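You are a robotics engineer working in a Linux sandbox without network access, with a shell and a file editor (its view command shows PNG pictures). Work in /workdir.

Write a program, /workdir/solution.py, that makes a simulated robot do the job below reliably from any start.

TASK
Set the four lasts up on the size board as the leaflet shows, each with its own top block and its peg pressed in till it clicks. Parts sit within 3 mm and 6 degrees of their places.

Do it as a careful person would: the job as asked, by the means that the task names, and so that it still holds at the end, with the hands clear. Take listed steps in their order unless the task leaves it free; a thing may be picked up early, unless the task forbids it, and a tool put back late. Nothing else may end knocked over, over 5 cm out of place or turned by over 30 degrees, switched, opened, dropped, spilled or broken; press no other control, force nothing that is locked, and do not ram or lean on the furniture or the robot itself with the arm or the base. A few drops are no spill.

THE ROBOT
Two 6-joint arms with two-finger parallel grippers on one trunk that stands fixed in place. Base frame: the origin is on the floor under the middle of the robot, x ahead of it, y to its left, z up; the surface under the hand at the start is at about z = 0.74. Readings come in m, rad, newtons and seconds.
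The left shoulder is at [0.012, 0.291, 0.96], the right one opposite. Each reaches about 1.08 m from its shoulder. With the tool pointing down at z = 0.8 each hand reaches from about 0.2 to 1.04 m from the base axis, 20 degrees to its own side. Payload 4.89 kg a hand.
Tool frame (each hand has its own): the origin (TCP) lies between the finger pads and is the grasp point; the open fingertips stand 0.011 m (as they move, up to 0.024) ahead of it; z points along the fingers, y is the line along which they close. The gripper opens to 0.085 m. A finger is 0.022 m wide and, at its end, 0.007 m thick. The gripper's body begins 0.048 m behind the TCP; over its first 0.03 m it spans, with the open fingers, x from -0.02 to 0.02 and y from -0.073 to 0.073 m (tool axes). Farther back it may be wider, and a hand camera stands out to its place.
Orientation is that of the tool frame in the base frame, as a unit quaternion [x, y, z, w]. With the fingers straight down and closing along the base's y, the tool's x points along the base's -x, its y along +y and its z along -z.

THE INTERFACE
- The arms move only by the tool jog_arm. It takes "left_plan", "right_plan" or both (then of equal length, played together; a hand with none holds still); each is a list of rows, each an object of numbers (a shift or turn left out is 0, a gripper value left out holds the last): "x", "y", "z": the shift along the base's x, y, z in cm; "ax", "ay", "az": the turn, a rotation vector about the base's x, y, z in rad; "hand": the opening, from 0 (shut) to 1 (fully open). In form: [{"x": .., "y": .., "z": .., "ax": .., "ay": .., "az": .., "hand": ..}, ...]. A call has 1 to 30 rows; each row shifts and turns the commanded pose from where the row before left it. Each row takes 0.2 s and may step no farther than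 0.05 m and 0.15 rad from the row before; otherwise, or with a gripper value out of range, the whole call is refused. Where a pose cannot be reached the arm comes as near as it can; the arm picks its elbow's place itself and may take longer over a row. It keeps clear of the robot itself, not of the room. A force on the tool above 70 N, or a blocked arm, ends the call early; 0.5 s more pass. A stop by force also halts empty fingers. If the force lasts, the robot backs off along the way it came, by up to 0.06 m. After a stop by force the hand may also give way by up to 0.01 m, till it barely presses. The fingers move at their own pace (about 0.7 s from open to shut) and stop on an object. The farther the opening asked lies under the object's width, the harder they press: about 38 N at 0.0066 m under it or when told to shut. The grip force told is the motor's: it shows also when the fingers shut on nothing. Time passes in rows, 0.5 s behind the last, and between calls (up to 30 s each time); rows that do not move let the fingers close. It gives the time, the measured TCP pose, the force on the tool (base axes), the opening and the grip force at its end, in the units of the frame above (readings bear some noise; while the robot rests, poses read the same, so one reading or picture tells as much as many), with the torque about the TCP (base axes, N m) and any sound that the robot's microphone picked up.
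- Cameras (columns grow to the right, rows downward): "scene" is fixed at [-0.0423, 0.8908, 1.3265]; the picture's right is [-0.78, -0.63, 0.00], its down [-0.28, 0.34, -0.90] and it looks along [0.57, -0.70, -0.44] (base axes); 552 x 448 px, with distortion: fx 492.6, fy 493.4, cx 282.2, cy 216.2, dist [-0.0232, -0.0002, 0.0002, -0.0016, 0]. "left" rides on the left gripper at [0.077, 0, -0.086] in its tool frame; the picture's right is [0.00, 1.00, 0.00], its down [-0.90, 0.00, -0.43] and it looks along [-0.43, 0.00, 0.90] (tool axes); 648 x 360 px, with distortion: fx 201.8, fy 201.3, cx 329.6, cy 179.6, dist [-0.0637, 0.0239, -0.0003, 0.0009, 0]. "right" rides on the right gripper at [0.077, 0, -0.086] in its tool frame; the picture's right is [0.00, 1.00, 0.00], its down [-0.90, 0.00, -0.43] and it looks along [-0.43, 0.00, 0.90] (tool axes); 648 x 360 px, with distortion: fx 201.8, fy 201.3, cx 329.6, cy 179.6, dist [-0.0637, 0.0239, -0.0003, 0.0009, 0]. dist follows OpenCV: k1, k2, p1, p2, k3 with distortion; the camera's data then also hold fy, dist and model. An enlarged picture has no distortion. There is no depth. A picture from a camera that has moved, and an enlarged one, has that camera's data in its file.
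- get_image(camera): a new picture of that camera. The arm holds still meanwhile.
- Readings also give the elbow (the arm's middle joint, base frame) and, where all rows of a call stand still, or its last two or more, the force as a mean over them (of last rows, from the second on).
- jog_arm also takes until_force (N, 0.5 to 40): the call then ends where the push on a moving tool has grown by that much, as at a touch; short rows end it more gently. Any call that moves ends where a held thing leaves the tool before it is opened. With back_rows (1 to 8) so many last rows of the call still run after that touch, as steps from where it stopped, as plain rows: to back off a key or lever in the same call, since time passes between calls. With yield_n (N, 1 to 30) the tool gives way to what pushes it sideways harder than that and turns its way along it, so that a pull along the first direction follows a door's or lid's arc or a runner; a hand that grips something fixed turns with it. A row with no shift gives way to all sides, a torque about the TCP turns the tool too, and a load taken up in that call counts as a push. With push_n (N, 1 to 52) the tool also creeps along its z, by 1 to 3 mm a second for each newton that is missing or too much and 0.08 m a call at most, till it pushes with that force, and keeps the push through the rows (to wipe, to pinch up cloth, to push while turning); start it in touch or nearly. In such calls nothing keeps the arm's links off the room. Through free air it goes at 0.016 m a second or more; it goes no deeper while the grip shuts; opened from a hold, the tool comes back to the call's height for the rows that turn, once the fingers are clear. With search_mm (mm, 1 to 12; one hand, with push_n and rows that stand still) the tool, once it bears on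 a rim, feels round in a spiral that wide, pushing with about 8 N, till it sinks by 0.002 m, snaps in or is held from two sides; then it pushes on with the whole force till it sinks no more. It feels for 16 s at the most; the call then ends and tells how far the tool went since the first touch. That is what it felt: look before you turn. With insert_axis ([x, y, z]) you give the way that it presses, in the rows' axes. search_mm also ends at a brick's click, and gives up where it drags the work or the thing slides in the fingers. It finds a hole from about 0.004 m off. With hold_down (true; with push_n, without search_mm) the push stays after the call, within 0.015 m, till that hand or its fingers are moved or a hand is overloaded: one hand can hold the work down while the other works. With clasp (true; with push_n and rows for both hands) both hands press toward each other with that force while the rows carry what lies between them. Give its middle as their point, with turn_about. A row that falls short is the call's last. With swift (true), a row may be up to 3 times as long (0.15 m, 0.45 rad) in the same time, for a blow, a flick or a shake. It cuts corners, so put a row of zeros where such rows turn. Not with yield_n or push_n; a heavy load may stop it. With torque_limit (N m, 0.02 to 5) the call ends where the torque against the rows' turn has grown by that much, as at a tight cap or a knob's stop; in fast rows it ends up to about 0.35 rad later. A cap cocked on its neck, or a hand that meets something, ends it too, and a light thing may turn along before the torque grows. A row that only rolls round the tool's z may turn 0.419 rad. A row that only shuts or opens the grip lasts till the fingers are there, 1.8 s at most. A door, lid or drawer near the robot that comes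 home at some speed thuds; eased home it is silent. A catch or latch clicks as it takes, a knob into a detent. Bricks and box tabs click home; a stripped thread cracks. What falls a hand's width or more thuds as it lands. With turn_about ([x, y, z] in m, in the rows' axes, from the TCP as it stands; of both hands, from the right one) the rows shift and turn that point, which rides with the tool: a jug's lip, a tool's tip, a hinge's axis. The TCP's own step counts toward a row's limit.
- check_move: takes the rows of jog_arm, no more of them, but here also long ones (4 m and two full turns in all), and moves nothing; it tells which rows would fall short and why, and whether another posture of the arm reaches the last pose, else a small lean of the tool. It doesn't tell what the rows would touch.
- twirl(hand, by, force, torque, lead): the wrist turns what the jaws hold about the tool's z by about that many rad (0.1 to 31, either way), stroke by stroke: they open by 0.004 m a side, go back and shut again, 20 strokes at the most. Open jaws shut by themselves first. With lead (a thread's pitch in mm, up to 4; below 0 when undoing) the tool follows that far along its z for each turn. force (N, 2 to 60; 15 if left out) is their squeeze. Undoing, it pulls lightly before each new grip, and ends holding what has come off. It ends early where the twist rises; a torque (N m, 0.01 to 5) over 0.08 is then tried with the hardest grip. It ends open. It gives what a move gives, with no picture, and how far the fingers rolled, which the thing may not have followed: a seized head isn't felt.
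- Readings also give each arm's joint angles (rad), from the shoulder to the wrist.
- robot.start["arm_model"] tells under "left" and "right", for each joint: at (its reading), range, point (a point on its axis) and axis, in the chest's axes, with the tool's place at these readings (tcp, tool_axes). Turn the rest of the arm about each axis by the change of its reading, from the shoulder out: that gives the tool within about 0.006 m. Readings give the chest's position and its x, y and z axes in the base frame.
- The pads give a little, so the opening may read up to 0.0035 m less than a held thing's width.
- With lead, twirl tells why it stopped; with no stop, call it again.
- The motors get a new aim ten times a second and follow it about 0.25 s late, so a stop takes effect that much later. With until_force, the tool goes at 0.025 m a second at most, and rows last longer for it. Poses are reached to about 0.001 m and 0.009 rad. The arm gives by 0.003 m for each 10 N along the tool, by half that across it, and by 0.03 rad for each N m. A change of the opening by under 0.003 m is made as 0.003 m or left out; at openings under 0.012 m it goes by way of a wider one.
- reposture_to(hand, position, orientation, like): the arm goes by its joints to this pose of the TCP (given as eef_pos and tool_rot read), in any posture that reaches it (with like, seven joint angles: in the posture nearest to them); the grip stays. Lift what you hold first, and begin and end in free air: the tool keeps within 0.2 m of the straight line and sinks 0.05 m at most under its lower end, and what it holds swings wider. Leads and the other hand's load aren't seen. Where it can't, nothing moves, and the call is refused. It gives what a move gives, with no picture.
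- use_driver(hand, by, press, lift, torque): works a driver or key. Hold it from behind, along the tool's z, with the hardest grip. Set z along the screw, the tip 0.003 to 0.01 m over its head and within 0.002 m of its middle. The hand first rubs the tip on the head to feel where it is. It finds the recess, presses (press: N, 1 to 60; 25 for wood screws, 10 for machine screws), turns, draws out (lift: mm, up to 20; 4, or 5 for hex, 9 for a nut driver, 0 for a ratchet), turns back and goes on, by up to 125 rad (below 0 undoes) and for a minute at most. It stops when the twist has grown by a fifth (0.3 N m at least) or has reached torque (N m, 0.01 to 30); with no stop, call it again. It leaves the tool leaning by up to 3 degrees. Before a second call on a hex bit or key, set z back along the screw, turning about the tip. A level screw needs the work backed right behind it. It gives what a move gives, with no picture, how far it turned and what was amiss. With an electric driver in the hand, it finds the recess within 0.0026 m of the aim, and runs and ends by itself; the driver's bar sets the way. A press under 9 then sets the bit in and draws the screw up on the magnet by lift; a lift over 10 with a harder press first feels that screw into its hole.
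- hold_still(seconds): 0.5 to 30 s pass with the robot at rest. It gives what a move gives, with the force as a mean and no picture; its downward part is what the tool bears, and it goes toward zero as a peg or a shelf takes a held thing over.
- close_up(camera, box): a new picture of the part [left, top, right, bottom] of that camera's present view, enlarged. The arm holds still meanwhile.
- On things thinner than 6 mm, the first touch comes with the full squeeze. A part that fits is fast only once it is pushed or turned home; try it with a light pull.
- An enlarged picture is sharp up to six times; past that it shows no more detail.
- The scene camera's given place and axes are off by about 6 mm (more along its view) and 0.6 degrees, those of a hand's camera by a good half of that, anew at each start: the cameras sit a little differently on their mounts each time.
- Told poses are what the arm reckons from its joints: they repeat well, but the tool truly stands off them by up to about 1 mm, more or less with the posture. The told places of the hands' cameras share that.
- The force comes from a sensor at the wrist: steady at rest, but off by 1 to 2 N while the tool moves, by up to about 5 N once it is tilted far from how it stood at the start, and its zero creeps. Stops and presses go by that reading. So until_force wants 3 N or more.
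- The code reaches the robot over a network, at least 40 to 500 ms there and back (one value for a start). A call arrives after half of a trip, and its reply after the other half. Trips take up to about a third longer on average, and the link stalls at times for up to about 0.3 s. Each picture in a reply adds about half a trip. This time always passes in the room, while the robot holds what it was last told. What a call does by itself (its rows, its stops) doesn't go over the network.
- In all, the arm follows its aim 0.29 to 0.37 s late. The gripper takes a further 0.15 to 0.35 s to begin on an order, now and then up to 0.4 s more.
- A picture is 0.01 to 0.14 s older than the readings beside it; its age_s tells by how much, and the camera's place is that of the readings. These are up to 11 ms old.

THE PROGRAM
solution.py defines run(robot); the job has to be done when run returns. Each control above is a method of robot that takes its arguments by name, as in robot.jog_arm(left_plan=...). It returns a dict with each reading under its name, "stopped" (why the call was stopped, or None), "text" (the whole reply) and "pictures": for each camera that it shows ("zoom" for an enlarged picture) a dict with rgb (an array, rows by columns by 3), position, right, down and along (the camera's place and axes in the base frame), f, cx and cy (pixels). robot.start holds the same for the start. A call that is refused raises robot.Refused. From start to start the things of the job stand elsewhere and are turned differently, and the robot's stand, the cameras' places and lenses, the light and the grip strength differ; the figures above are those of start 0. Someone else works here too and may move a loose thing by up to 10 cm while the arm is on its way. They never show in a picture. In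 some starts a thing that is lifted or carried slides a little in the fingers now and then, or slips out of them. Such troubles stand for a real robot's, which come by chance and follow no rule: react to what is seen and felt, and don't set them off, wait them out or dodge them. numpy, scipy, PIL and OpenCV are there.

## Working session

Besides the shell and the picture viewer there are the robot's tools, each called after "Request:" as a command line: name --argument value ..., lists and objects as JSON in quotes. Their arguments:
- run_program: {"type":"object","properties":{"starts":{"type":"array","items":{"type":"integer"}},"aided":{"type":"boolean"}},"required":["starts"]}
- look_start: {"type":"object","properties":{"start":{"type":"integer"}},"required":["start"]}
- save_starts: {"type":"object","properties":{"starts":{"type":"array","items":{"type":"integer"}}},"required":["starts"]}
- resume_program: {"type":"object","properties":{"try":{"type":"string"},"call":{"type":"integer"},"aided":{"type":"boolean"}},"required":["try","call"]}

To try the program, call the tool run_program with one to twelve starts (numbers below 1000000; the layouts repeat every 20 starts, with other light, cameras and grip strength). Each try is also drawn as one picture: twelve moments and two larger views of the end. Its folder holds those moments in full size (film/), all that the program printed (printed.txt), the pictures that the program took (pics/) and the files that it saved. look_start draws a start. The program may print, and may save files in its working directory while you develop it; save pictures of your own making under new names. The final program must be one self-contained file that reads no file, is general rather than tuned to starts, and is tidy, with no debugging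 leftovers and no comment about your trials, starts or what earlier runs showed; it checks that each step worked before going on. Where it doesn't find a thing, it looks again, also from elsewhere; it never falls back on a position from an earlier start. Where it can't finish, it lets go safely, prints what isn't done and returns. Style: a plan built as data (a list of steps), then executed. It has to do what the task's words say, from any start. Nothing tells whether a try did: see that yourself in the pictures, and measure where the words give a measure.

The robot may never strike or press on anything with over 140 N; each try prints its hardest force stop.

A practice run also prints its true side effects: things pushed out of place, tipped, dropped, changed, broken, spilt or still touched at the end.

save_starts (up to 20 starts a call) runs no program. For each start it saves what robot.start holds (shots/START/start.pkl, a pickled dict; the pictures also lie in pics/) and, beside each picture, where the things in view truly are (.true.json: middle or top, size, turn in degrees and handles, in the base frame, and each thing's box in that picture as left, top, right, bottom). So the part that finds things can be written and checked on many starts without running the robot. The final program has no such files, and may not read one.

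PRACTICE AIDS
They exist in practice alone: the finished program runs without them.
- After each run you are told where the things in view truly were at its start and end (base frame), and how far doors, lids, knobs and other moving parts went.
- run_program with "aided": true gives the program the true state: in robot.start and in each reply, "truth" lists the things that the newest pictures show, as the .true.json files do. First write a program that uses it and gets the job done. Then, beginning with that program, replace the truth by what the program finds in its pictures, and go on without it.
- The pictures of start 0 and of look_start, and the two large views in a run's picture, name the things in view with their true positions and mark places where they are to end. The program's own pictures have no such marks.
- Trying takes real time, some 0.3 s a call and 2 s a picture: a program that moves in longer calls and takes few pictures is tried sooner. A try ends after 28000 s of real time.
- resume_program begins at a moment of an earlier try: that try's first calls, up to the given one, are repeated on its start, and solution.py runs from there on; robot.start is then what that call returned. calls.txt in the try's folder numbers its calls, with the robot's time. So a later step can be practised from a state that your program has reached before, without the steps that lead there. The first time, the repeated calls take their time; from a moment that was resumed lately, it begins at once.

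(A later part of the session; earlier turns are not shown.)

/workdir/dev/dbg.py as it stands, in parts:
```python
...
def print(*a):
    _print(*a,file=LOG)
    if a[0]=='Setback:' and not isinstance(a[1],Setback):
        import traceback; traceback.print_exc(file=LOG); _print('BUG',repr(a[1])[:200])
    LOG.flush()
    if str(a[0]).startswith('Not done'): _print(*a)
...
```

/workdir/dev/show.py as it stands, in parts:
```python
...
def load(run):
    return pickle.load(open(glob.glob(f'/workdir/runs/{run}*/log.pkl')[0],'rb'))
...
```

```bash
cd /workdir; python3 dev/story.py 051 | cut -c1-600; grep -A30 "== red top" runs/051_start127/dbg.txt | cut -c1-140 | head -24; python3 - <<'E'
import pickle,numpy as np
np.set_printoptions(precision=3,suppress=True,linewidth=200)
L=pickle.load(open('/workdir/runs/051_start127/log.pkl','rb')); print(len(L)); print(L[-1]['poses'][1])
E
```

```text
##### 051_start112
red last: [r c0.0 t0 t w46 @104] SLIP #34(0.37 0.04 0.757 up 0 0 1) #36(0.37 0.04 0.757 up 0 0 1) [l c1.2 t0 h w46 @126]
blue block: [l c2.2 t14 h w57 @166] down16 #50(0.51 0.34 0.756 up 0 0 1) #52(0.51 0.34 0.756 up 0 0 1) [l c0.0 t0 t w35 @190] slid#56(3.9 -0.2 5.2 -1.3 0 1.1)
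yellow block: [r c1.9 t14 t w33 @209] SLIP #60(0.62 -0.21 0.755 up 0 0 1) #62(0.62 -0.21 0.755 up 0 0 1) [r c1.9 t0 t w33 @232]
##### 051_start127
yellow block: [r c1.7 t0 h w33 @163] SLIP #49(0.39 -0.02 0.755 up 0 0 1) #51(0.39 -0.02 0.755 up 0 0 1) [l c2.2 t0 h w33 @190]
red block: [l c1.9 t0 h w30 @209] !the red block is not where it was #59(0.93 0.24 0.753 up 0 0 1) #61(0.93 0.24 0.753 up 0 0 1) [l c7.4 t17 h w30 @223] !there is no free way for the left hand [l c8.8 t17 h w30 @223] !there is no free way for the left hand [l c12.2 t17 h w30 @223] !there is no free way for the left hand [l c14.7 t31 h w30 @223] !there is no free way for the left hand [l c17.6 t31 h w30 @223] !there is no free way for the left hand [l c22.5 t31 h w30 @223] !there is no free way for the left hand [l c28.6 t17 h w30 @223] !there is no free way for the left hand [l c35.1 t31 h w30
##### 051_start135
##### 051_start62
blue block: [l c0.0 t0 t w35 @147] SLIP #46(0.41 0.13 0.756 up 0 0 1) #48(0.41 0.13 0.756 up 0 0 1) [l c0.9 t0 t w35 @170] miss17 miss13 slid#56(1.4 0 -1.3 -0.1 -9.6 -0.1)
yellow block: [r c2.1 t0 h w33 @200] SLIP #61(0.41 -0.13 0.755 up 0 0 1) #63(0.41 -0.13 0.755 up 0 0 1) [l c1.9 t0 h w33 @221]
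red peg: [l c1.5 t0 t w16 @357] down15 #92(0.71 0.34 0.748 up -1 -0.1 0.1) #94(0.71 0.34 0.748 up -1 -0.1 0.1) [l c0.7 t39 h w16 @383]
== red top block left cost 1.9 tilt 0 cam h w 30 [0.89 0.3  0.75] t 505.0 call 209
  #58 confirm block 0.00 1.00 0 0 0 0 0 0
Setback: the red top block is not where it was
  find red top block True [59, 60] ([0.925, 0.243, 0.753], 'up', array([0., 0., 1.]))
  find red top block True [61, 62] ([0.925, 0.242, 0.753], 'up', array([0., 0., 1.]))
== red top block left cost 7.4 tilt 17 cam h w 30 [0.93 0.24 0.75] t 538.7 call 223
Setback: there is no free way for the left hand
== red top block left cost 8.8 tilt 17 cam h w 30 [0.93 0.24 0.75] t 538.7 call 223
Setback: there is no free way for the left hand
== red top block left cost 12.2 tilt 17 cam h w 30 [0.93 0.24 0.75] t 538.7 call 223
Setback: there is no free way for the left hand
== red top block left cost 14.7 tilt 31 cam h w 30 [0.93 0.24 0.75] t 538.7 call 223
Setback: there is no free way for the left hand
== red top block left cost 17.6 tilt 31 cam h w 30 [0.93 0.24 0.75] t 538.7 call 223
Setback: there is no free way for the left hand
== red top block left cost 22.5 tilt 31 cam h w 30 [0.93 0.24 0.75] t 538.7 call 223
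Setback: there is no free way for the left hand
== red top block left cost 28.6 tilt 17 cam h w 30 [0.93 0.24 0.75] t 538.7 call 223
Setback: there is no free way for the left hand
== red top block left cost 35.1 tilt 31 cam h w 30 [0.93 0.24 0.75] t 538.7 call 223
Setback: there is no free way for the left hand
== red top block left cost 46.6 tilt 17 cam h w 30 [0.93 0.24 0.75] t 538.7 call 223
Setback: there is no free way for the left hand
Not done: set the red top block in its place
63
[[ 1.     0.007  0.     0.753]
 [-0.007  1.     0.    -0.008]
 [ 0.     0.     1.     0.74 ]
 [ 0.     0.     0.     1.   ]]
```

```bash
cd /workdir && ls src dev && wc -l src/*.py && cat src/h_plan.py
```

```text
dev:
aimtest.py
blockaim.py
build.py
cal0.pkl
cal0.py
cal1.pkl
cal1.py
calf.py
carve.py
colstat.py
d1.py
d2.py
d3.py
data0.py
dbg.py
det.py
drift.py
drop.py
ed.py
exlib.py
falltest.py
findshow.py
findtest.py
fitboard.py
fitmodel.py
handviz.py
holdplay.py
holdreplay.py
holdshow.py
holdstat.py
holdtest.py
holdtest2.py
lib.py
marks.py
model.pkl
mont.py
odd.py
orth.py
orth2.py
paintstat.py
pegaim.py
pegdepth.py
plantest.py
poses.pkl
prep.pkl
prep.py
probe.py
regcmp.py
regress.py
scan.py
scanlook.py
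seattest.py
show.py
slidstat.py
state.py
stocktest.py
story.py
t1.py
table.txt
tilts.py
tr.py
trail.py
x1.py
x2.py
x3.py

src:
a_head.py
b1_shape.py
b2_table.py
b3_parts.py
b4_hand.py
c_view.py
d_fit.py
e_arm.py
f_things.py
g_parts.py
h_plan.py
i_scene.py
j_job.py
   82 src/a_head.py
  104 src/b1_shape.py
   27 src/b2_table.py
  121 src/b3_parts.py
   46 src/b4_hand.py
  155 src/c_view.py
  161 src/d_fit.py
  183 src/e_arm.py
   90 src/f_things.py
  238 src/g_parts.py
  159 src/h_plan.py
  216 src/i_scene.py
  275 src/j_job.py
 1857 total
# ---------------------------------------------------------------- choosing grips and routes

Pick = namedtuple("Pick", "cost arm grip opening")
Move = namedtuple("Move", "cost pick release")    # release: the part's pose as the hand lets go
cost_of = operator.attrgetter("cost")
YAWS = np.radians(range(0, 360, 45))
HOVER, RELEASE_GAP = 0.07, 10 * MM
SPARES = ((18 * MM, 0), (12 * MM, 0.5), (7 * MM, 1.5))    # how much wider than a part to open, and the cost
CRUISE, CARRY = 0.125, 0.04    # heights over the table of an empty hand and of a load


class Relief:
    """The heights of the things and the wall as seen from above, widened by one margin after another."""
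    LOW, HIGH, CELL = np.array([0.1, -0.9]), np.array([1.3, 0.9]), 1.5 * MM
    MARGINS = (1, 2, 5, 8)    # cells

    def __init__(self, board, things):
        heights = np.zeros(self.cells(self.HIGH)[::-1] + 1, np.float32)
        for thing in things:
            corners = thing.points[thing.shape.faces[thing.shape.normals @ thing.pose[2, :3] > 0]]
            corners = corners[np.argsort(corners[:, :, 2].max(axis=1))]
            layer = np.zeros_like(heights)
            for cells, top in zip(self.cells(corners), corners[:, :, 2].max(axis=1)):
                cv2.fillConvexPoly(layer, cells, float(top))
            heights = np.maximum(heights, layer)
        cv2.fillConvexPoly(heights, self.cells(place(board.pose, rectangle(TABLE_HIGH[0], 2, -1, 1))), 2.0)
        self.layers, heights = [], heights - self.CELL
        for margin in self.MARGINS:
            heights = cv2.dilate(heights, disc_kernel(2 * margin + 1)) + margin * self.CELL
            self.layers.append(np.maximum(heights, TABLE))

    def cells(self, points):
        return np.int32(np.rint((np.clip(points[..., :2], self.LOW, self.HIGH) - self.LOW) / self.CELL))

    def under(self, points):
        """For each margin, the height at each point."""
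        column, row = self.cells(points).T
        return np.array([layer[row, column] for layer in self.layers])

    def room(self, points):
        """How many of the margins the points keep, there and all the way up; 0 where they touch."""
        return np.all(points[:, 2] > self.under(points), axis=1).sum()


def strain(arm, pose):
    """The cost to the arm of coming down to a pose from above; infinite where that can't be done."""
    above = shifted(pose, (HOVER + 0.03) * Z)
    if not (arm.reaches(pose) and arm.reaches(above)):
        return np.inf
    return (2 * math.acos(min(-pose[2, 2], 1)) ** 3 + 15 * max(arm.stretch(above) - 0.9, 0)
            + 2 * max(abs(arm.roll(pose)) - 2.5, 0) + 2 * max(-arm.outward * pose[1, 3], 0))


def crowding(arm, pose, opening, relief):
    """The cost of the hand's nearness to the things as it comes down to a pose; infinite where it touches."""
    return (np.inf, 3, 1, 0, 0)[relief.room(arm.body(pose, opening))]


def picks(arms, part, pose, relief):
    """The ways to take a part that lies at a pose, the best first."""
    found = []
    for arm, grip in itertools.product(arms, part.grips(pose)):
        cost = grip.cost + strain(arm, pose @ grip.onto) + part.misgivings(arm, grip)
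        if cost < np.inf:
            found.append(min((Pick(cost + extra + crowding(arm, pose @ grip.onto, grip.width + spare, relief),
                                   arm, grip, grip.width + spare) for spare, extra in SPARES), key=cost_of))
    return sorted((pick for pick in found if pick.cost < np.inf), key=cost_of)


def best_move(choices, releases, relief):
    """The best pair of a pick and a release (pose, extra cost); its cost is infinite if there is none.
    The fingers have to close about level at the release, so that neither is left under the part."""
    best, poses = Move(np.inf, None, None), np.array([pose for pose, _ in releases])
    for pick in choices:
        tools = poses @ pick.grip.held
        for k in np.flatnonzero((tools[:, 2, 2] < FLATTEST) & (np.abs(tools[:, 2, 1]) < 0.5)):
            cost = pick.cost + releases[k][1]
            if cost < best.cost and (cost := cost + strain(pick.arm, tools[k])) < best.cost:
                cost += max(crowding(pick.arm, tools[k], pick.grip.width + gap, relief) for gap in (0, RELEASE_GAP))
                best = min(best, Move(cost, pick, poses[k]), key=cost_of)
    return best


def free_spots(board, part, near, relief):
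    """Places on the table with room for the part whichever way it points, the nearest first."""
    grid = place(board.pose, [(x, y, 0) for x in np.arange(-0.1, 0.3, 0.05) for y in np.arange(-0.5, 0.51, 0.05)])
    disc = np.vstack([circle(MM * Z, radius, 40) for radius in np.linspace(0, part.shape.radius + 0.03, 8)])
    spots = []
    for spot in sorted(grid, key=lambda spot: np.linalg.norm(spot - near)):
        if relief.room(spot + disc) >= 3 and all(np.linalg.norm(spot - other) > 0.07 for other in spots):
            spots.append(spot)
    return spots


def stopover_move(arms, choices, part, near, board, relief):
    """The best move to a free place on the table: upright, so that one more move seats the part,
    or else lying so that one more move stands it up."""
    best, (upright, *fallen) = Move(np.inf, None, None), part.stopovers()

    def placings(spot, ways):
        return [[(frame(spot, turn(yaw * Z)) @ pose, cost) for pose, cost in way] for way in ways for yaw in YAWS]

    def bettered(best, options, goals, extra):
        for releases in options:
            first = best_move(choices, releases, relief)
            if first.cost + 2 * extra < best.cost:
                second = best_move(picks(arms, part, releases[0][0], relief), goals, relief)
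                best = min(best, first._replace(cost=first.cost + extra + min(second.cost, 50)), key=cost_of)
        return best

    for count, spot in enumerate(free_spots(board, part, near, relief)[:8]):
        if count >= 2 and best.cost < 15 * count:
            break
        standing = placings(spot, [upright])
        best = bettered(best, standing, part.goals(), 0)
        if best.cost > 22 and best_move(choices, sum(standing, []), relief).cost > 18:
            best = bettered(best, placings(spot, fallen), sum(standing, []), 5)
    return best


def lifted_path(arm, waypoints, opening, relief, layer, floor):
    """The path through the waypoints, lifted in one hump as far as a layer of the relief and a least height
    over the table demand, and its cost. A load costs by how far it could fall and whether onto something."""
    path = waypoints[:1] + [pose for leg in zip(waypoints, waypoints[1:]) for pose in arm.line(*leg, 0.03)]
    bulks = [arm.bulk(pose, opening) for pose in path]
    own = np.array([pose[2, 3] for pose in path])
    lifts = [(np.maximum(relief.under(bulk)[layer], TABLE + floor) - bulk[:, 2]).max() for bulk in bulks]
    needed = maximum_filter1d(own + np.maximum(lifts, 0), 3)
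    heights = np.minimum(np.maximum.accumulate(needed), np.maximum.accumulate(needed[::-1])[::-1])
    path = [shifted(pose, lift * Z) for pose, lift in zip(path, heights - own)]
    if heights.max() > 1.4 or max(map(arm.stretch, path)) > STRETCH_LIMIT + 0.008:
        return np.inf, path
    cost = np.sum(heights - TABLE) + 50 * sum(map(arm.intrusion, path))
    if arm.load:
        cost += 0.5 * np.sum(relief.under(np.array([pose[:3, 3] for pose in path]))[-1] > TABLE + 0.045)
    return cost, path


def best_route(arm, goal, opening, board, relief):
    """Poses that lead over the things from straight above the hand to straight above the goal:
    straight there, a little nearer to the shoulder, or round by the near side of the board."""
    def drawn_in(pose):
        return shifted(pose, 0.04 * unit((arm.base - pose[:3, 3]) * (1, 1, 0)))

    def within(pose, near, far):
        return shifted(pose, (np.clip(pose[0, 3], near, far) - pose[0, 3]) * X)

    ends, edge = (arm.pose, goal), board.pose[0, 3]
    detours = [[], [drawn_in(pose) for pose in ends], [within(pose, 0.45, edge + 0.12) for pose in ends]]
    if arm.load:
        detours += [[within(pose, 0, edge - gap) for pose in ends[first:]] for gap in (0.05, 0.11) for first in (0, 1)]
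    for layer, floor in ((3, CRUISE), (3, CARRY), (2, CARRY), (0, 0))[bool(arm.load):]:
        cost, path = min((lifted_path(arm, [arm.pose, *detour, goal], opening, relief, layer, floor)
                          for detour in detours), key=operator.itemgetter(0))
        if cost < np.inf:
            return path
    raise Setback(f"there is no free way for the {arm.side} hand")
```

```bash
cd /workdir && cat src/i_scene.py && cat dev/state.py
```

```text
# ---------------------------------------------------------------- the workplace: getting about and finding things

BOARD_VIEWS = ((-2.3, 0.33, 0.25), (-0.8, 0.24, 0), (0.8, 0.33, 0.25), (2.3, 0.24, 0))    # roll, distance, lean
SURVEY = ((0.39, 0.3), (0.17, 0.14), (-0.05, 0.14))    # x in the board's frame, lean
PERCHES = (0, 0.013, 0.035, 0.075)    # heights of the table, the board, and the lasts' notches and necks
TOLERANCE = (3 * MM, np.radians(6))


def area(middle, depth, width):
    return np.r_[middle[:2], TABLE] + rectangle(-depth / 2, depth / 2, -width / 2, width / 2)


class Workplace:
    """The arms, the things, and what is known of where they are."""

    def __init__(self, robot):
        self.arms = [Arm(robot, side) for side in HANDS]
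        self.board = Thing("board", board_shape(), "wood")
        self.leaflet = Thing("leaflet", leaflet_shape(), "paper")
        self.holders = [Thing("peg holder", holder_shape(), "wood") for _ in HANDS]
        self.lasts = [Last(colour, self.board) for colour in COLOURS]
        self.blocks = [Block(last.colour, last) for last in self.lasts]
        self.pegs = [Peg(block.colour, block) for block in self.blocks]
        self.parts = self.lasts + self.blocks + self.pegs
        self.loose = self.lasts + self.holders + self.blocks + self.pegs
        self.stock_taken = False

    def known(self, *without):
        return [thing for thing in (self.board, self.leaflet, *self.loose)
                if thing.pose is not None and thing not in without]

    def relief(self, *without):
        return Relief(self.board, self.known(*without))

    def nearer_arm(self, point):
        return self.arms[int(point[1] < 0)]

    # getting about

    def park(self, arm):
        goal = frame((0.33, 0.55 * arm.outward, 1.08), DOWN)
        if self.board.pose is None:
            arm.go(goal)
        elif np.linalg.norm(difference(arm.pose, goal)) > 0.03:
            self.follow_route(arm, goal)

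    def make_way_for(self, arm):
        self.park(self.arms[arm is self.arms[0]])

    def follow_route(self, arm, goal, opening=None):
        """Up, over the things and down to the goal; the fingers take the opening on the way."""
        route = best_route(arm, goal, max(arm.opening, opening or 0), self.board, self.relief(arm.load))
        if opening is not None and abs(opening - arm.opening) > 2 * MM:
            arm.go(route[0])
            if arm.open_to(opening):
                raise Setback(f"the {arm.side} fingers met something")
        arm.go(route[0], *route, route[-1], goal)

    def travel(self, arm, goal, opening=None):
        self.make_way_for(arm)
        self.follow_route(arm, goal, opening)

    def look_from_afar(self, arm, target, distance, bearing, lean, points):
        """A picture of the points from a viewpoint, or from as near to it as the arm and the things allow."""
        viewpoint, relief = arm.viewpoint(target, distance, bearing, lean), self.relief()
        for radius in np.arange(0, 0.4, 0.015):
            for pose in (shifted(viewpoint, offset) for offset in circle(0 * Z, radius)):
                if arm.reaches(pose) and relief.room(arm.body(pose, FULL_OPENING)) >= 3:
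                    self.travel(arm, pose, FULL_OPENING)
                    return arm.picture(points)
        raise Setback(f"the {arm.side} hand has no place to look from")

    def look_round(self, point, size, rolls):
        """Pictures of a place from several sides."""
        arm = self.nearer_arm(point)
        aim, facing = np.r_[point[:2], TABLE], heading(arm.wrist(point, -Z)[1])
        return [self.look_from_afar(arm, aim, 0.25 + size / 4, facing + roll, 0.2, area(aim, size, size))
                for roll in rolls]

    def survey(self, arm, skew=0.0):
        """Pictures of the arm's side of the table."""
        aims = [(place(self.board.pose, (x, 0.38 * arm.outward, 0)), lean) for x, lean in SURVEY]
        return [self.look_from_afar(arm, aim, 0.43, skew * arm.outward, lean, area(aim, 0.34, 0.6))
                for aim, lean in aims]

    # finding things

    def find_board(self, arm):
        """Finds the board, and from views of it how the arm's camera sits on its mount."""
        self.make_way_for(arm)
        for offset in (0 * X, -0.1 * X, 0.06 * X, 0.2 * Y, -0.2 * Y):
            aim = np.array([0.62, 0, TABLE]) + offset
            arm.go(arm.viewpoint(aim, 0.46, 0, 0.14))
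            view = arm.picture(area(aim, 0.7, 1.2))
            arm.balance = view.balance = colour_balance(view)
            found = self.board.search([view], (), [frame(TABLE * Z)], lambda pose: True)
            if found.score > 0.25:
                self.board.pose = found.pose
                facing = heading(arm.wrist(self.board.centre, -Z)[1])
                views = [self.look_from_afar(arm, self.board.centre, distance, facing + roll, lean, self.board.points)
                         for roll, distance, lean in BOARD_VIEWS]
                found, mount = calibrate(self.board.shape, found.pose, views)
                if found.score > 0.8:
                    self.board.pose, self.board.fitted, arm.mount = found.pose, True, mount
                    return
        raise Setback("the board is not to be seen")

    def find_leaflet(self, arm):
        for offset in (0, 0.15, -0.15):
            aim = place(self.board.pose, (0.42, offset, 0.1))
            if self.find(self.leaflet, [self.look_from_afar(arm, aim, 0.5, 0, 0.9, area(aim, 0.6, 1.2))]):
                return
        raise Setback("the leaflet is not to be seen")

    def find(self, thing, views, fallen=False, decoys=()):
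        """Searches the views for a thing, and tells whether it was there. One that has fallen may lie any way."""
        def allowed(pose):
            middle = place(pose, thing.shape.centre)
            local = place(inverse(self.board.pose), middle)[:2]
            return (np.all((TABLE_LOW < local) & (local < TABLE_HIGH))
                    and all(math.dist(spot, middle) > thing.shape.radius / 2 for spot in taken))

        def propped(pose):
            return allowed(pose) and relief.under(place(pose, thing.shape.skin))[2].max() > TABLE + MM

        others, relief = self.known(thing), self.relief(thing) if fallen else None
        taken = [twin.centre for twin in others if twin.name == thing.name] + list(decoys)
        ways = [(thing.rests, (0,), allowed, ON_TABLE), (thing.falls, (0,), allowed, ON_TABLE),
                (thing.rests[:1] + thing.falls, (BOARD_SIZE[2],), propped, ON_TABLE),
                (thing.rests[:1] + thing.falls + thing.leanings, PERCHES, propped, ANY_WAY)]
        found = Fit()
        for rests, levels, possible, twists in ways if fallen else ways[:1]:
            if found.score < 0.78 or found.seen < 1.1:
                rests = [shifted(rest, (TABLE + level) * Z) for level in levels for rest in rests]
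                other = thing.search(views, others, rests, possible, twists, fallen)
                margin, least_seen = (1.08, 0) if twists is ON_TABLE else (1.14, 1.1)
                if other.worth > margin * found.worth and other.seen > least_seen:
                    found = other
        if found.score > FAIR:
            thing.pose = found.pose
        return found.score > FAIR

    def review(self, views):
        """Checks that the loose things which the views show are where they are believed to be."""
        for thing in self.loose:
            if thing.pose is not None and not thing.fitted:
                found = thing.refit(thing.pose, views, self.known(thing), reach=4 * MM)
                if found.seen > 0.8 and found.score < 0.4:
                    self.find(thing, views)

    def seated(self, part, views):
        """Tells whether the views show a part in its place, and notes its pose if they do.
        One that has yet to take another part has to sit more exactly than the task asks."""
        base, others = part.base, self.known(part, part.base)
        if not base.fitted:
            return False
        cover = Thing(part.name, part.shape, part.paint)
        cover.pose = base.pose @ part.seat
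        sighted = base.refit(base.pose, views, others + [cover], NEARLY_THERE, 3.5 * MM, base.seated_shape)
        topped = any(upper.base is part and upper.fitted for upper in self.parts)
        best, leeway = part.LIKENESS, np.maximum(part.LEEWAY, TOLERANCE) if topped else part.LEEWAY
        for pose in part.places():
            seat = (sighted.pose if sighted.score > FAIR else base.pose) @ pose
            whole = [view for view in views if view.shows(view.project(place(seat, part.shape.points))).mean() > 0.8]
            found = part.refit(seat, whole, others + [base], part.PLAY, 3.5 * MM, part.seated_shape)
            centre = place(seat, part.shape.centre)
            shift, twist = place(found.pose, part.shape.centre) - centre, difference(seat, found.pose)[3:]
            if found.score > best and np.all(np.less([np.linalg.norm(shift), np.linalg.norm(twist[:2])], leeway)):
                best, part.fitted = found.score, True
                part.pose = shifted(turned(seat, twist[2] * Z, centre), shift * (1, 1, 0))
        return best > part.LIKENESS

    def locate(self, part):
        """Finds a part whose place isn't known: about where it was last seen, then all over the table.
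        What the wide views suggest is checked from close by."""
        def searches():
            if part.last_seen is not None:
                yield self.look_round(part.last_seen, 0.4, (-0.9, 0.9))
                yield self.look_round(part.last_seen, 0.6, (2.2, 0, -2.2))
            for skew in (0, -0.9):
                yield self.survey(self.arms[0], skew) + self.survey(self.arms[1], skew)
                yield self.look_round(self.board.centre, 0.6, (1.6 + skew, -1.6 + skew))

        def confirmed():
            spot = part.centre
            part.lose(part.last_seen)
            close = self.look_round(spot, 2 * part.shape.radius + 0.12, (-0.9, 0.9))
            found = self.seated(part, close) or self.find(part, close, True, decoys)
            decoys.append(spot)
            return found

        decoys = []
        for views in searches():
            if self.seated(part, views) and confirmed():
                return
            while len(decoys) < 8 and self.find(part, views, True, decoys):
                if confirmed():
                    return self.review(views)
        raise Setback(f"the {part.name} is not to be found")

    def take_stock(self):
        """Calibrates the cameras and finds everything."""
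        views = []
        for arm in self.arms:
            self.find_board(arm)
            if self.leaflet.pose is None:
                self.find_leaflet(arm)
            views += self.survey(arm)
        for thing in self.loose:
            self.find(thing, views)
        self.stock_taken = True
        for part in self.parts:
            if part.pose is None:
                self.locate(part)


import sys
sys.path.insert(0,'/workdir/dev')
from show import *
def job_at(run,k,start):
    L=load(run); r=L[k]; R=FakeRobot(start); job=Job(R)
    for t,p,f in zip([job.board,job.leaflet]+job.loose,r['poses'],r['fitted']): t.pose,t.fitted=p,f
    for arm in job.arms:
        if arm.side==r['side']: arm.pose=r['tool']; arm.opening=r['opening']; arm.mount=r['mount']
        else: arm.pose=frame((0.33, 0.55 * arm.outward, 1.08), DOWN)
    return job,L
```

```bash
cd /workdir && cat src/e_arm.py && cat src/j_job.py
```

```text
# ---------------------------------------------------------------- one arm

class Setback(Exception):
    """Something did not go as planned; the step is to be looked at and tried again."""


ROLL_LIMIT, STRETCH_LIMIT, TUCK_LIMIT, FLATTEST = 2.9, 0.985, 0.6, -0.4
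ROW_SHIFT, ROW_TURN, MOST_ROWS = 0.045, 0.14, 30
TOUCH, GIVE = 6, 0.3 * MM    # the force of a touch, and how far the arm gives for each newton


class Arm:
    """An arm with its hand and hand camera: where it is, what it can reach, and its plain moves."""

    def __init__(self, robot, side):
        self.robot, self.side, self.outward = robot, side, 1 if side == "left" else -1
        model = robot.start["arm_model"][side]
        joints, across = np.add(model["point"], robot.start["chest position"]), np.array(model["axis"][1])
        self.base, self.offset = joints[0], (joints[6] - joints[0]) @ across
        self.span = np.linalg.norm(np.cross(np.diff(joints[[1, 3, 4]], axis=0), across), axis=1).sum()
        self.wrist_link = abs((joints[6] - joints[5]) @ model["axis"][5])
        self.tool_link = abs(np.subtract(model["tcp"], model["point"][5]) @ model["axis"][6])
        self.clicks = 0    # how many have been heard during its moves
        self.note(robot.start)
        self.wide = View(robot.start["pictures"][side])
        self.lens_readings = [inverse(self.pose) @ self.wide.told]
        self.mount, self.balance = np.eye(4), colour_balance(self.wide)
        self.load = self.grip = self.hold = None    # the part in the hand, how it was taken, its pose in the tool frame
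        self.held_width = 0    # the opening at which that pose was noted

    def note(self, reply):
        self.reply = reply
        self.pose = frame(reply[self.side + "_eef_pos"], Rotation.from_quat(reply[self.side + "_tool_rot"]).as_matrix())
        self.opening = max(reply[self.side + "_opening"], 0)
        self.force = np.array(reply.get(self.side + "_mean force", reply[self.side + "_contact_force"]))
        self.clicks += any(word in reply["text"].partition("heard:")[2] for word in ("snap", "click"))

    # reach

    def wrist(self, position, axis):
        """The wrist's centre, the direction of the link that leads to it, and the elbow's axis."""
        centre = position - self.tool_link * axis
        x, y, _ = centre - self.base
        azimuth = math.atan2(y, x) - math.asin(self.offset / max(math.hypot(x, y), abs(self.offset)))
        cosine, sine = math.cos(azimuth), math.sin(azimuth)
        link = np.array([-axis[2] * cosine, -axis[2] * sine, axis[0] * cosine + axis[1] * sine])
        return centre, link / (math.hypot(*link) or 1), np.array([-sine, cosine, 0])

    def wrist_corners(self, pose):
        centre, ahead, across = self.wrist(pose[:3, 3], pose[:3, 2])
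        return centre - self.wrist_link * ahead - self.offset * np.array([[0], [0.5], [1]]) * across

    def roll(self, pose):
        ahead = self.wrist(pose[:3, 3], pose[:3, 2])[1]
        return math.atan2(-ahead @ pose[:3, 1], -ahead @ pose[:3, 0])

    def rolled(self, position, axis, roll):
        ahead = self.wrist(position, axis)[1]
        x = -np.cos(roll) * ahead - np.sin(roll) * np.cross(ahead, axis)
        return frame(position, np.stack([x, np.cross(axis, x), axis], axis=1))

    def stretch(self, pose):
        return math.dist(self.wrist_corners(pose)[-1], self.base) / self.span

    def tuck(self, pose):
        """The sine of the hand's lean toward its own forearm, which the fingers or the camera would then meet."""
        return self.outward * pose[:3, 2] @ self.wrist(pose[:3, 3], pose[:3, 2])[2]

    def intrusion(self, pose):
        """How far the wrist or the hand lies in the space that the robot needs for its trunk and shoulders."""
        hand, own, other = pose[:2, 3], self.base[:2], self.base[:2] * (1, -1)
        wrist = hand - self.tool_link * pose[:2, 2]
        return max(0, 0.17 - wrist[0], 0.29 - math.dist(wrist, own), 0.38 - math.dist(wrist, other),
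                   0.22 - hand[0], 0.22 - math.dist(hand, own), 0.3 - math.dist(hand, other))

    def reaches(self, pose):
        return (pose[2, 2] < FLATTEST and not self.intrusion(pose) and self.tuck(pose) < TUCK_LIMIT
                and self.stretch(pose) < STRETCH_LIMIT and abs(self.roll(pose)) < ROLL_LIMIT)

    def body(self, pose, opening):
        """Points on the hand and the wrist."""
        wrist = self.wrist_corners(pose)[:, None] + WRIST_BALL
        return np.vstack([place(pose, hand_points(round(opening, 3))), *wrist])

    def bulk(self, pose, opening):
        """Points on the hand, the wrist and what the hand holds."""
        body = self.body(pose, opening)
        return np.vstack([body, place(pose @ self.hold, self.load.shape.skin)]) if self.load else body

    def line(self, start, end, shift=ROW_SHIFT):
        """Poses from start (left out) to end, a row apart, with the wrist rolling within its range."""
        rolls, count = (self.roll(start), self.roll(end)), 0
        while True:
            count += 1 + count // 6
            poses = [self.rolled(start[:3, 3] * (1 - part) + end[:3, 3] * part,
                                 unit(start[:3, 2] * (1 - part) + end[:3, 2] * part),
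                                 rolls[0] * (1 - part) + rolls[1] * part) for part in np.linspace(0, 1, count + 1)]
            steps = np.array([difference(a, b) for a, b in zip(poses, poses[1:])])
            if np.all(np.linalg.norm(steps.reshape(-1, 2, 3), axis=2) <= (shift, ROW_TURN)):
                return poses[1:]

    # moves

    def jog(self, rows, **options):
        """Plays the rows; tells whether something stopped the hand."""
        for first in range(0, len(rows), MOST_ROWS):
            self.note(self.robot.jog_arm(**{self.side + "_plan": rows[first:first + MOST_ROWS]}, **options))
            if self.reply["stopped"]:
                return True
        return False

    def rows(self, poses):
        steps = [difference(a, b) * (100, 100, 100, 1, 1, 1) for a, b in zip([self.pose] + poses, poses)]
        return [dict(zip(("x", "y", "z", "ax", "ay", "az"), step.tolist())) for step in steps]

    def go(self, *waypoints, shift=ROW_SHIFT):
        """Through free air by way of the waypoints; it rests for a row at one that is named twice."""
        poses = [pose for leg in zip((self.pose,) + waypoints, waypoints) for pose in self.line(*leg, shift)]
        for _ in range(2):
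            if self.jog(self.rows(poses + poses[-1:])):
                break
            miss = difference(self.pose, waypoints[-1])
            if np.linalg.norm(miss[:3]) < 2.5 * MM and np.linalg.norm(miss[3:]) < 0.025:
                self.pose = waypoints[-1]    # a small step is made more exactly than it is read
                return
            if np.linalg.norm(miss[:3]) > 0.03:
                break
            poses = self.line(self.pose, waypoints[-1], shift)
        raise Setback(f"the {self.side} hand did not get where it was sent ({self.reply['stopped']})")

    def feel(self, offset, force=TOUCH, shift=5 * MM):
        """Slowly in a straight line; tells whether the hand touched something on the way."""
        count = math.ceil(np.linalg.norm(offset) / shift)
        return self.jog(count * [dict(zip("xyz", (100 * offset / count).tolist()))], until_force=force)

    def bear_down(self, force, neutral):
        """One step down, short enough not to press with more than that force. Sideways, the hand gives way
        so that the force comes back to the neutral reading."""
        step = np.r_[np.clip(0.8 * GIVE * (self.force - neutral)[:2], -1.5 * MM, 1.5 * MM),
                     -min((force - self.force[2]) * GIVE, 6 * MM)]
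        self.jog(3 * [dict(zip("xyz", (100 * step / 3).tolist()))] + 2 * [{}])

    def stir(self):
        """Once round in a small circle, bearing lightly on what the fingertips touch."""
        offsets = (*circle(-MM * Z, 2 * MM, 8), -MM * Z)
        self.jog(self.rows([shifted(self.pose, offset) for offset in offsets]) + 2 * [{}])

    def rise(self, height):
        self.go(shifted(self.pose, height * Z), shift=0.02)

    def open_to(self, opening):
        """Tells whether something stopped the fingers."""
        return self.jog([{"hand": float(np.clip(opening / FULL_OPENING, 0, 1))}])

    # camera

    @property
    def lens(self):
        """The camera's told pose in the tool frame, as the mean of the readings."""
        readings = np.array(self.lens_readings)
        return frame(readings[:, :3, 3].mean(axis=0), Rotation.from_matrix(readings[:, :3, :3]).mean().as_matrix())

    def viewpoint(self, target, distance, bearing, lean=0.0):
        """The pose that shows the target clear of the fingers; the camera is on the side opposite to bearing."""
        tool = frame(rotation=turn(bearing * Z) @ turn(-lean * Y) @ DOWN)
        camera = tool @ self.lens
        return shifted(tool, target - camera[:3, 3] - distance * camera[:3, :3] @ unit(np.array([0, -0.3, 1])))

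    def picture(self, points):
        """An enlarged picture of the part of the view that holds the points."""
        self.wide.pose = self.pose @ self.lens @ self.mount
        pixels = np.clip(self.wide.project(points), 0, self.wide.size)
        low, high = pixels.min(axis=0), pixels.max(axis=0)
        half = self.wide.size * np.clip(((high - low) / self.wide.size).max(), 1 / 6, 1) / 2
        middle = np.clip((low + high) / 2, half, self.wide.size - half)
        reply = self.robot.close_up(camera=self.side, box=np.r_[middle - half, middle + half].round(1).tolist())
        view = View(reply["pictures"]["zoom"], self.mount, self.balance)
        self.lens_readings.append(inverse(self.pose) @ view.told)
        self.pose = view.tool = view.told @ inverse(self.lens)
        view.fingers = finger_boxes(self.opening)
        return view


# ---------------------------------------------------------------- the work

LEAN, FIRM, HARDEST = 1.5, 28, 54    # newtons


class Job(Workplace):
    """What the hands do. Each method checks its own result and raises Setback where it is amiss."""

    inspected = False

    def pick_up(self, part, pick):
        arm, grip = pick.arm, pick.grip
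        self.travel(arm, shifted(part.pose @ grip.onto, HOVER * Z), pick.opening)
        self.confirm(part, arm)
        grasp = part.pose @ grip.onto
        if strain(arm, grasp) + crowding(arm, grasp, pick.opening, self.relief(part)) == np.inf:
            raise Setback(f"the {part.name} has to be taken another way")
        arm.go(shifted(grasp, HOVER * Z))
        if arm.feel(-HOVER * Z):
            if arm.pose[2, 3] > grasp[2, 3] + 3 * MM:
                part.lose(part.centre)
                raise Setback(f"the fingers met something above the {part.name}")
            arm.rise(1.2 * MM)
            grasp[2, 3] = arm.pose[2, 3]
        arm.load, arm.grip, arm.hold = part, grip, inverse(grasp) @ part.pose @ grip.onto @ inverse(grip.held)
        arm.open_to(0)
        if arm.opening < EMPTY or abs(arm.opening - grip.width) > 8 * MM:
            arm.open_to(pick.opening)
            arm.load = None
            part.lose(part.centre)
            raise Setback(f"the fingers missed the {part.name}")
        arm.held_width = arm.opening
        arm.rise(CARRY)
        self.measure_hold(arm)

    def confirm(self, part, arm):
        """A close look at a part that is about to be touched."""
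        view = arm.picture(part.surroundings(0.02))
        found = part.refit(part.pose, [view], self.known(part))
        if found.score < FAIR:
            part.lose(part.centre)
            raise Setback(f"the {part.name} is not where it was")
        part.pose = found.pose

    def measure_hold(self, arm, target=np.zeros((0, 3))):
        """Measures how the part sits in the fingers. Where it fits poorly it may have swung or slid, and where
        the fingers have closed farther it has. Gives the view, which also takes in the target's points, and
        whether it showed the part."""
        part, narrowed = arm.load, arm.opening < arm.held_width - 1.3 * MM
        part.pose, arm.held_width = arm.pose @ arm.hold, arm.opening
        view = arm.picture(np.vstack([part.surroundings(0.015), target]))
        axes, expected, others = arm.pose[:3, :3], arm.pose @ arm.hold, self.known(part)
        pads = place(arm.pose, (fingertip(arm.opening) - 7 * MM) * Z)

        def refit(pose, slide, sway, play, reach):
            lever = place(pose, part.shape.centre) - pads
            twists = freedom((slide, play * MM, slide), (0.02 * play, sway, 0.04 * play), axes, lever)
            return part.refit(pose, [view], others, twists, reach)

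        def merit(found):
            return found.score - 0.25 * part.gap(found.pose, expected) / part.shape.radius

        found = refit(expected, 0.7 * MM, 0.015, arm.grip.play, 2.2 * MM)
        if found.score < 0.8 or narrowed:
            seeds = [shifted(turned(expected, angle * axes[:, 1], pads), axes @ (x, 0, z))
                     for x, z, angle in itertools.product((0, -7 * MM, 7 * MM), (0, 8 * MM), (0, -0.2, 0.2))]
            slid = max((refit(seed, 4 * MM, 0.15, 1, 6 * MM) for seed in seeds), key=merit)
            if merit(slid) > merit(found) + (0.02 if narrowed else 0.14):
                found = slid
        if found.score > FAIR:
            part.pose, arm.hold = found.pose, inverse(arm.pose) @ found.pose
        return view, found.score > FAIR

    def take_aim(self, arm, believed):
        """Measures, in one picture, the part in the hand and the thing it goes into. Gives that one's pose,
        or the believed one where it is hidden. The more the hand leans, the less sure is its height."""
        part, base = arm.load, arm.load.base
        view, shown = self.measure_hold(arm, place(base.pose @ part.seat, circle(0 * Z, 0.025)))
        if not shown:
            raise Setback(f"the {part.name} is not to be seen in the fingers")
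        twists = freedom(1.3 * MM * np.array([1, 1, np.linalg.norm(arm.pose[:2, 2])]), (0, 0, 0.01))
        found = base.refit(base.pose, [view], self.known(base), twists, 4 * MM, part.target)
        if found.score < 0.4 and found.expected > 16:
            raise Setback(f"the {base.name} is not to be seen in its place")
        return believed if found.score < 0.4 else found.pose

    def put_in(self, arm, release):
        """Lowers the part in the hand into its place by sight, lets go of it and looks whether it sits."""
        part, base = arm.load, arm.load.base.pose
        release, relief = part.seat @ inverse(part.home) @ release, self.relief(part)

        def station(offset):
            return base @ frame(offset) @ release @ inverse(arm.hold)

        self.travel(arm, station(part.STATIONS[0]))
        for aim in part.AIMS:
            for offset in part.STATIONS[1:]:
                base = self.take_aim(arm, base)
                if not arm.reaches(station(offset)) or relief.room(arm.body(station(2 * MM * Z), arm.opening)) == 0:
                    raise Setback(f"the {part.name} has shifted too far in the fingers")
                arm.go(station(offset + aim), shift=0.015)
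            bottom = arm.pose[2, 3] - part.STATIONS[-1][2]
            arm.feel(-(part.STATIONS[-1][2] + part.OVERRUN) * Z, shift=3 * MM)
            if arm.pose[2, 3] < bottom + part.SHORT:
                part.settle(arm)
                self.let_go(arm)
                if self.seated(part, [arm.picture(part.surroundings(0.03))]):
                    return
                return part.lose(part.centre)
            arm.rise(bottom + part.STATIONS[0][2] - arm.pose[2, 3])
        raise Setback(f"the {part.name} does not go in")

    def put_down(self, arm, release):
        """Sets the part in the hand on the table; where it settles has to be seen."""
        part = arm.load
        self.travel(arm, shifted(release @ inverse(arm.hold), 0.04 * Z))
        self.lower_and_let_go(arm)
        part.times_set_down += 1
        part.lose(part.centre)

    def let_go(self, arm):
        arm.load.pose = arm.pose @ arm.hold
        arm.open_to(arm.opening + RELEASE_GAP)
        arm.load = None
        arm.rise(0.06)

    def lower_and_let_go(self, arm):
        """Lowers the load till it rests. A touch well above the table may be a mere jolt, and is tried again."""
        for _ in range(3):
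            if (height := place(arm.pose @ arm.hold, arm.load.shape.points)[:, 2].min() - TABLE) > 6 * MM:
                arm.feel(-(height + 0.015) * Z)
        self.let_go(arm)

    def bring(self, part):
        """Carries a part to its place, or to the table where it has to be gripped anew."""
        if part.pose is None:
            self.locate(part)
        if part.fitted or not part.base.fitted:
            return
        relief = self.relief(part)
        choices = picks(self.arms, part, part.pose, relief)
        move = direct = best_move(choices, part.goals(), relief)
        if direct.cost > 3.5 + (bother := 1.5 * (1 + part.times_set_down)):
            stopover = stopover_move(self.arms, choices, part, part.centre, self.board, relief)
            move = stopover if stopover.cost + bother < direct.cost else direct
        if not move.pick:
            part.lose(part.centre)
            raise Setback(f"there is no way to take the {part.name}")
        self.inspected = False
        try:
            self.pick_up(part, move.pick)
            (self.put_in if move is direct else self.put_down)(move.pick.arm, move.release)
        except Setback:
            part.failures.append(move.pick)
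            raise

    def press(self, peg):
        """Presses on a peg's head with the shut fingertips, harder and harder till it clicks.
        The hand leans a little toward the heel, where the pocket's wall keeps the last in its place.
        A peg that has dropped right through its block is stirred first, so that it finds the hole in the last."""
        head = place(peg.base.pose @ peg.seat, HEAD_LENGTH * Z)
        arm = min(self.arms, key=lambda arm: np.linalg.norm(arm.pose[:3, 3] - head))
        relief, standing = self.relief(peg), peg.length - peg.ENTRY + peg.SHORT
        home = min((arm.rolled(head + fingertip(0) * Z, -Z, roll) for roll in np.arange(-2.5, 2.6, 0.5)),
                   key=lambda pose: strain(arm, pose) + crowding(arm, pose, 0, relief)
                   + 0.1 * abs(arm.roll(pose) - arm.roll(arm.pose)))
        self.travel(arm, shifted(home, (standing + 0.01) * Z), 0)
        clicks, neutral = arm.clicks, arm.force + LEAN * peg.base.pose[:3, 0]
        if not arm.feel(-(standing + 0.015) * Z, 4):
            peg.lose(head)
            raise Setback(f"the {peg.name} is not in its hole")
        if arm.pose[2, 3] < home[2, 3] + PEG_BITE + 2 * MM:
            arm.stir()
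        for _ in range(20):
            force = FIRM if arm.clicks > clicks else HARDEST
            if arm.force[2] > force - 4 or arm.pose[2, 3] < home[2, 3] - 5 * MM:
                break
            arm.bear_down(force, neutral)
        peg.clicked = arm.pose[2, 3] < home[2, 3] + (4 if arm.clicks > clicks else 1.5) * MM
        arm.rise(0.06)
        if not peg.clicked:
            raise Setback(f"the {peg.name} does not click")
        peg.pose = peg.base.pose @ peg.seat

    def look_over(self, last):
        """Looks whether a last and what is on it still sit in their places, and from other sides where in doubt."""
        stack = [part for part in self.parts if part.colour == last.colour and part.fitted]
        views = self.look_round(last.centre, 0.25, (0,))
        for level, part in enumerate(stack):
            if not self.seated(part, views) and not self.seated(part, self.look_round(part.centre, 0.25, (-2, 2))):
                print(f"The {part.name} is out of its place.")
                for upper in stack[level:]:
                    upper.lose(upper.centre)
                break

    def inspect(self):
        for last in self.lasts:
            self.look_over(last)
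        self.inspected = True

    def recover(self, part, where):
        """Finds a part that has slipped out of the fingers, and looks over what it may have hit."""
        part.lose(where)
        self.locate(part)
        spots = (where[:2], part.centre[:2])
        for last in self.lasts:
            if last.fitted and min(math.dist(last.centre[:2], spot) for spot in spots) < 0.15:
                self.look_over(last)

    def free_hands(self):
        """After a setback: notes what has left the fingers; sets down what is still in them, and looks at
        what that was to go into."""
        for arm in self.arms:
            if not (part := arm.load):
                continue
            slipped = "left the tool" in (arm.reply["stopped"] or "")
            arm.open_to(0)
            if slipped and arm.opening > EMPTY:
                self.lower_and_let_go(arm)
            if slipped or arm.opening < EMPTY:
                arm.load = None
                self.recover(part, arm.pose[:3, 3])
                continue
            pick = Pick(0, arm, Grip(inverse(arm.hold), None, arm.opening, 0), 0)
            move = stopover_move(self.arms, [pick], part, arm.pose[:3, 3], self.board, self.relief(part))
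            if not move.pick:
                raise Setback(f"there is no room to set the {part.name} down")
            self.put_down(arm, move.release)
            if (last := self.lasts[COLOURS.index(part.colour)]).fitted:
                self.look_over(last)

    def withdraw(self):
        """Lowers whatever the hands still hold till it rests, lets go, and takes them out of the way."""
        for arm in self.arms:
            try:
                if arm.load:
                    self.lower_and_let_go(arm)
                self.park(arm)
            except (Setback, arm.robot.Refused) as setback:
                print("Setback:", setback)


# ---------------------------------------------------------------- the plan

Step = namedtuple("Step", "title act done")
TRIES = 10    # for each step


def plan(job):
    def fitting(part):
        return Step(f"set the {part.name} in its place", lambda: job.bring(part), lambda: part.fitted)

    def pressing(peg):
        return Step(f"press the {peg.name} in till it clicks", lambda: job.press(peg), lambda: peg.clicked)

    return [Step("find the board and the parts", job.take_stock, lambda: job.stock_taken),
            *(fitting(part) for part in job.lasts + job.blocks),
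            *(step for peg in job.pegs for step in (fitting(peg), pressing(peg))),
            Step("look the board over", job.inspect, lambda: job.inspected)]


def run(robot):
    job = Job(robot)
    steps, tries = plan(job), Counter()
    while (step := next((step for step in steps if not step.done()), None)) and tries[step.title] < TRIES:
        tries[step.title] += 1
        try:
            job.free_hands()
            step.act()
        except Exception as setback:    # a refused call or a failed reckoning is met like any other setback
            print("Setback:", setback)
    job.withdraw()
    for step in steps:
        if not step.done():
            print("Not done:", step.title)
```

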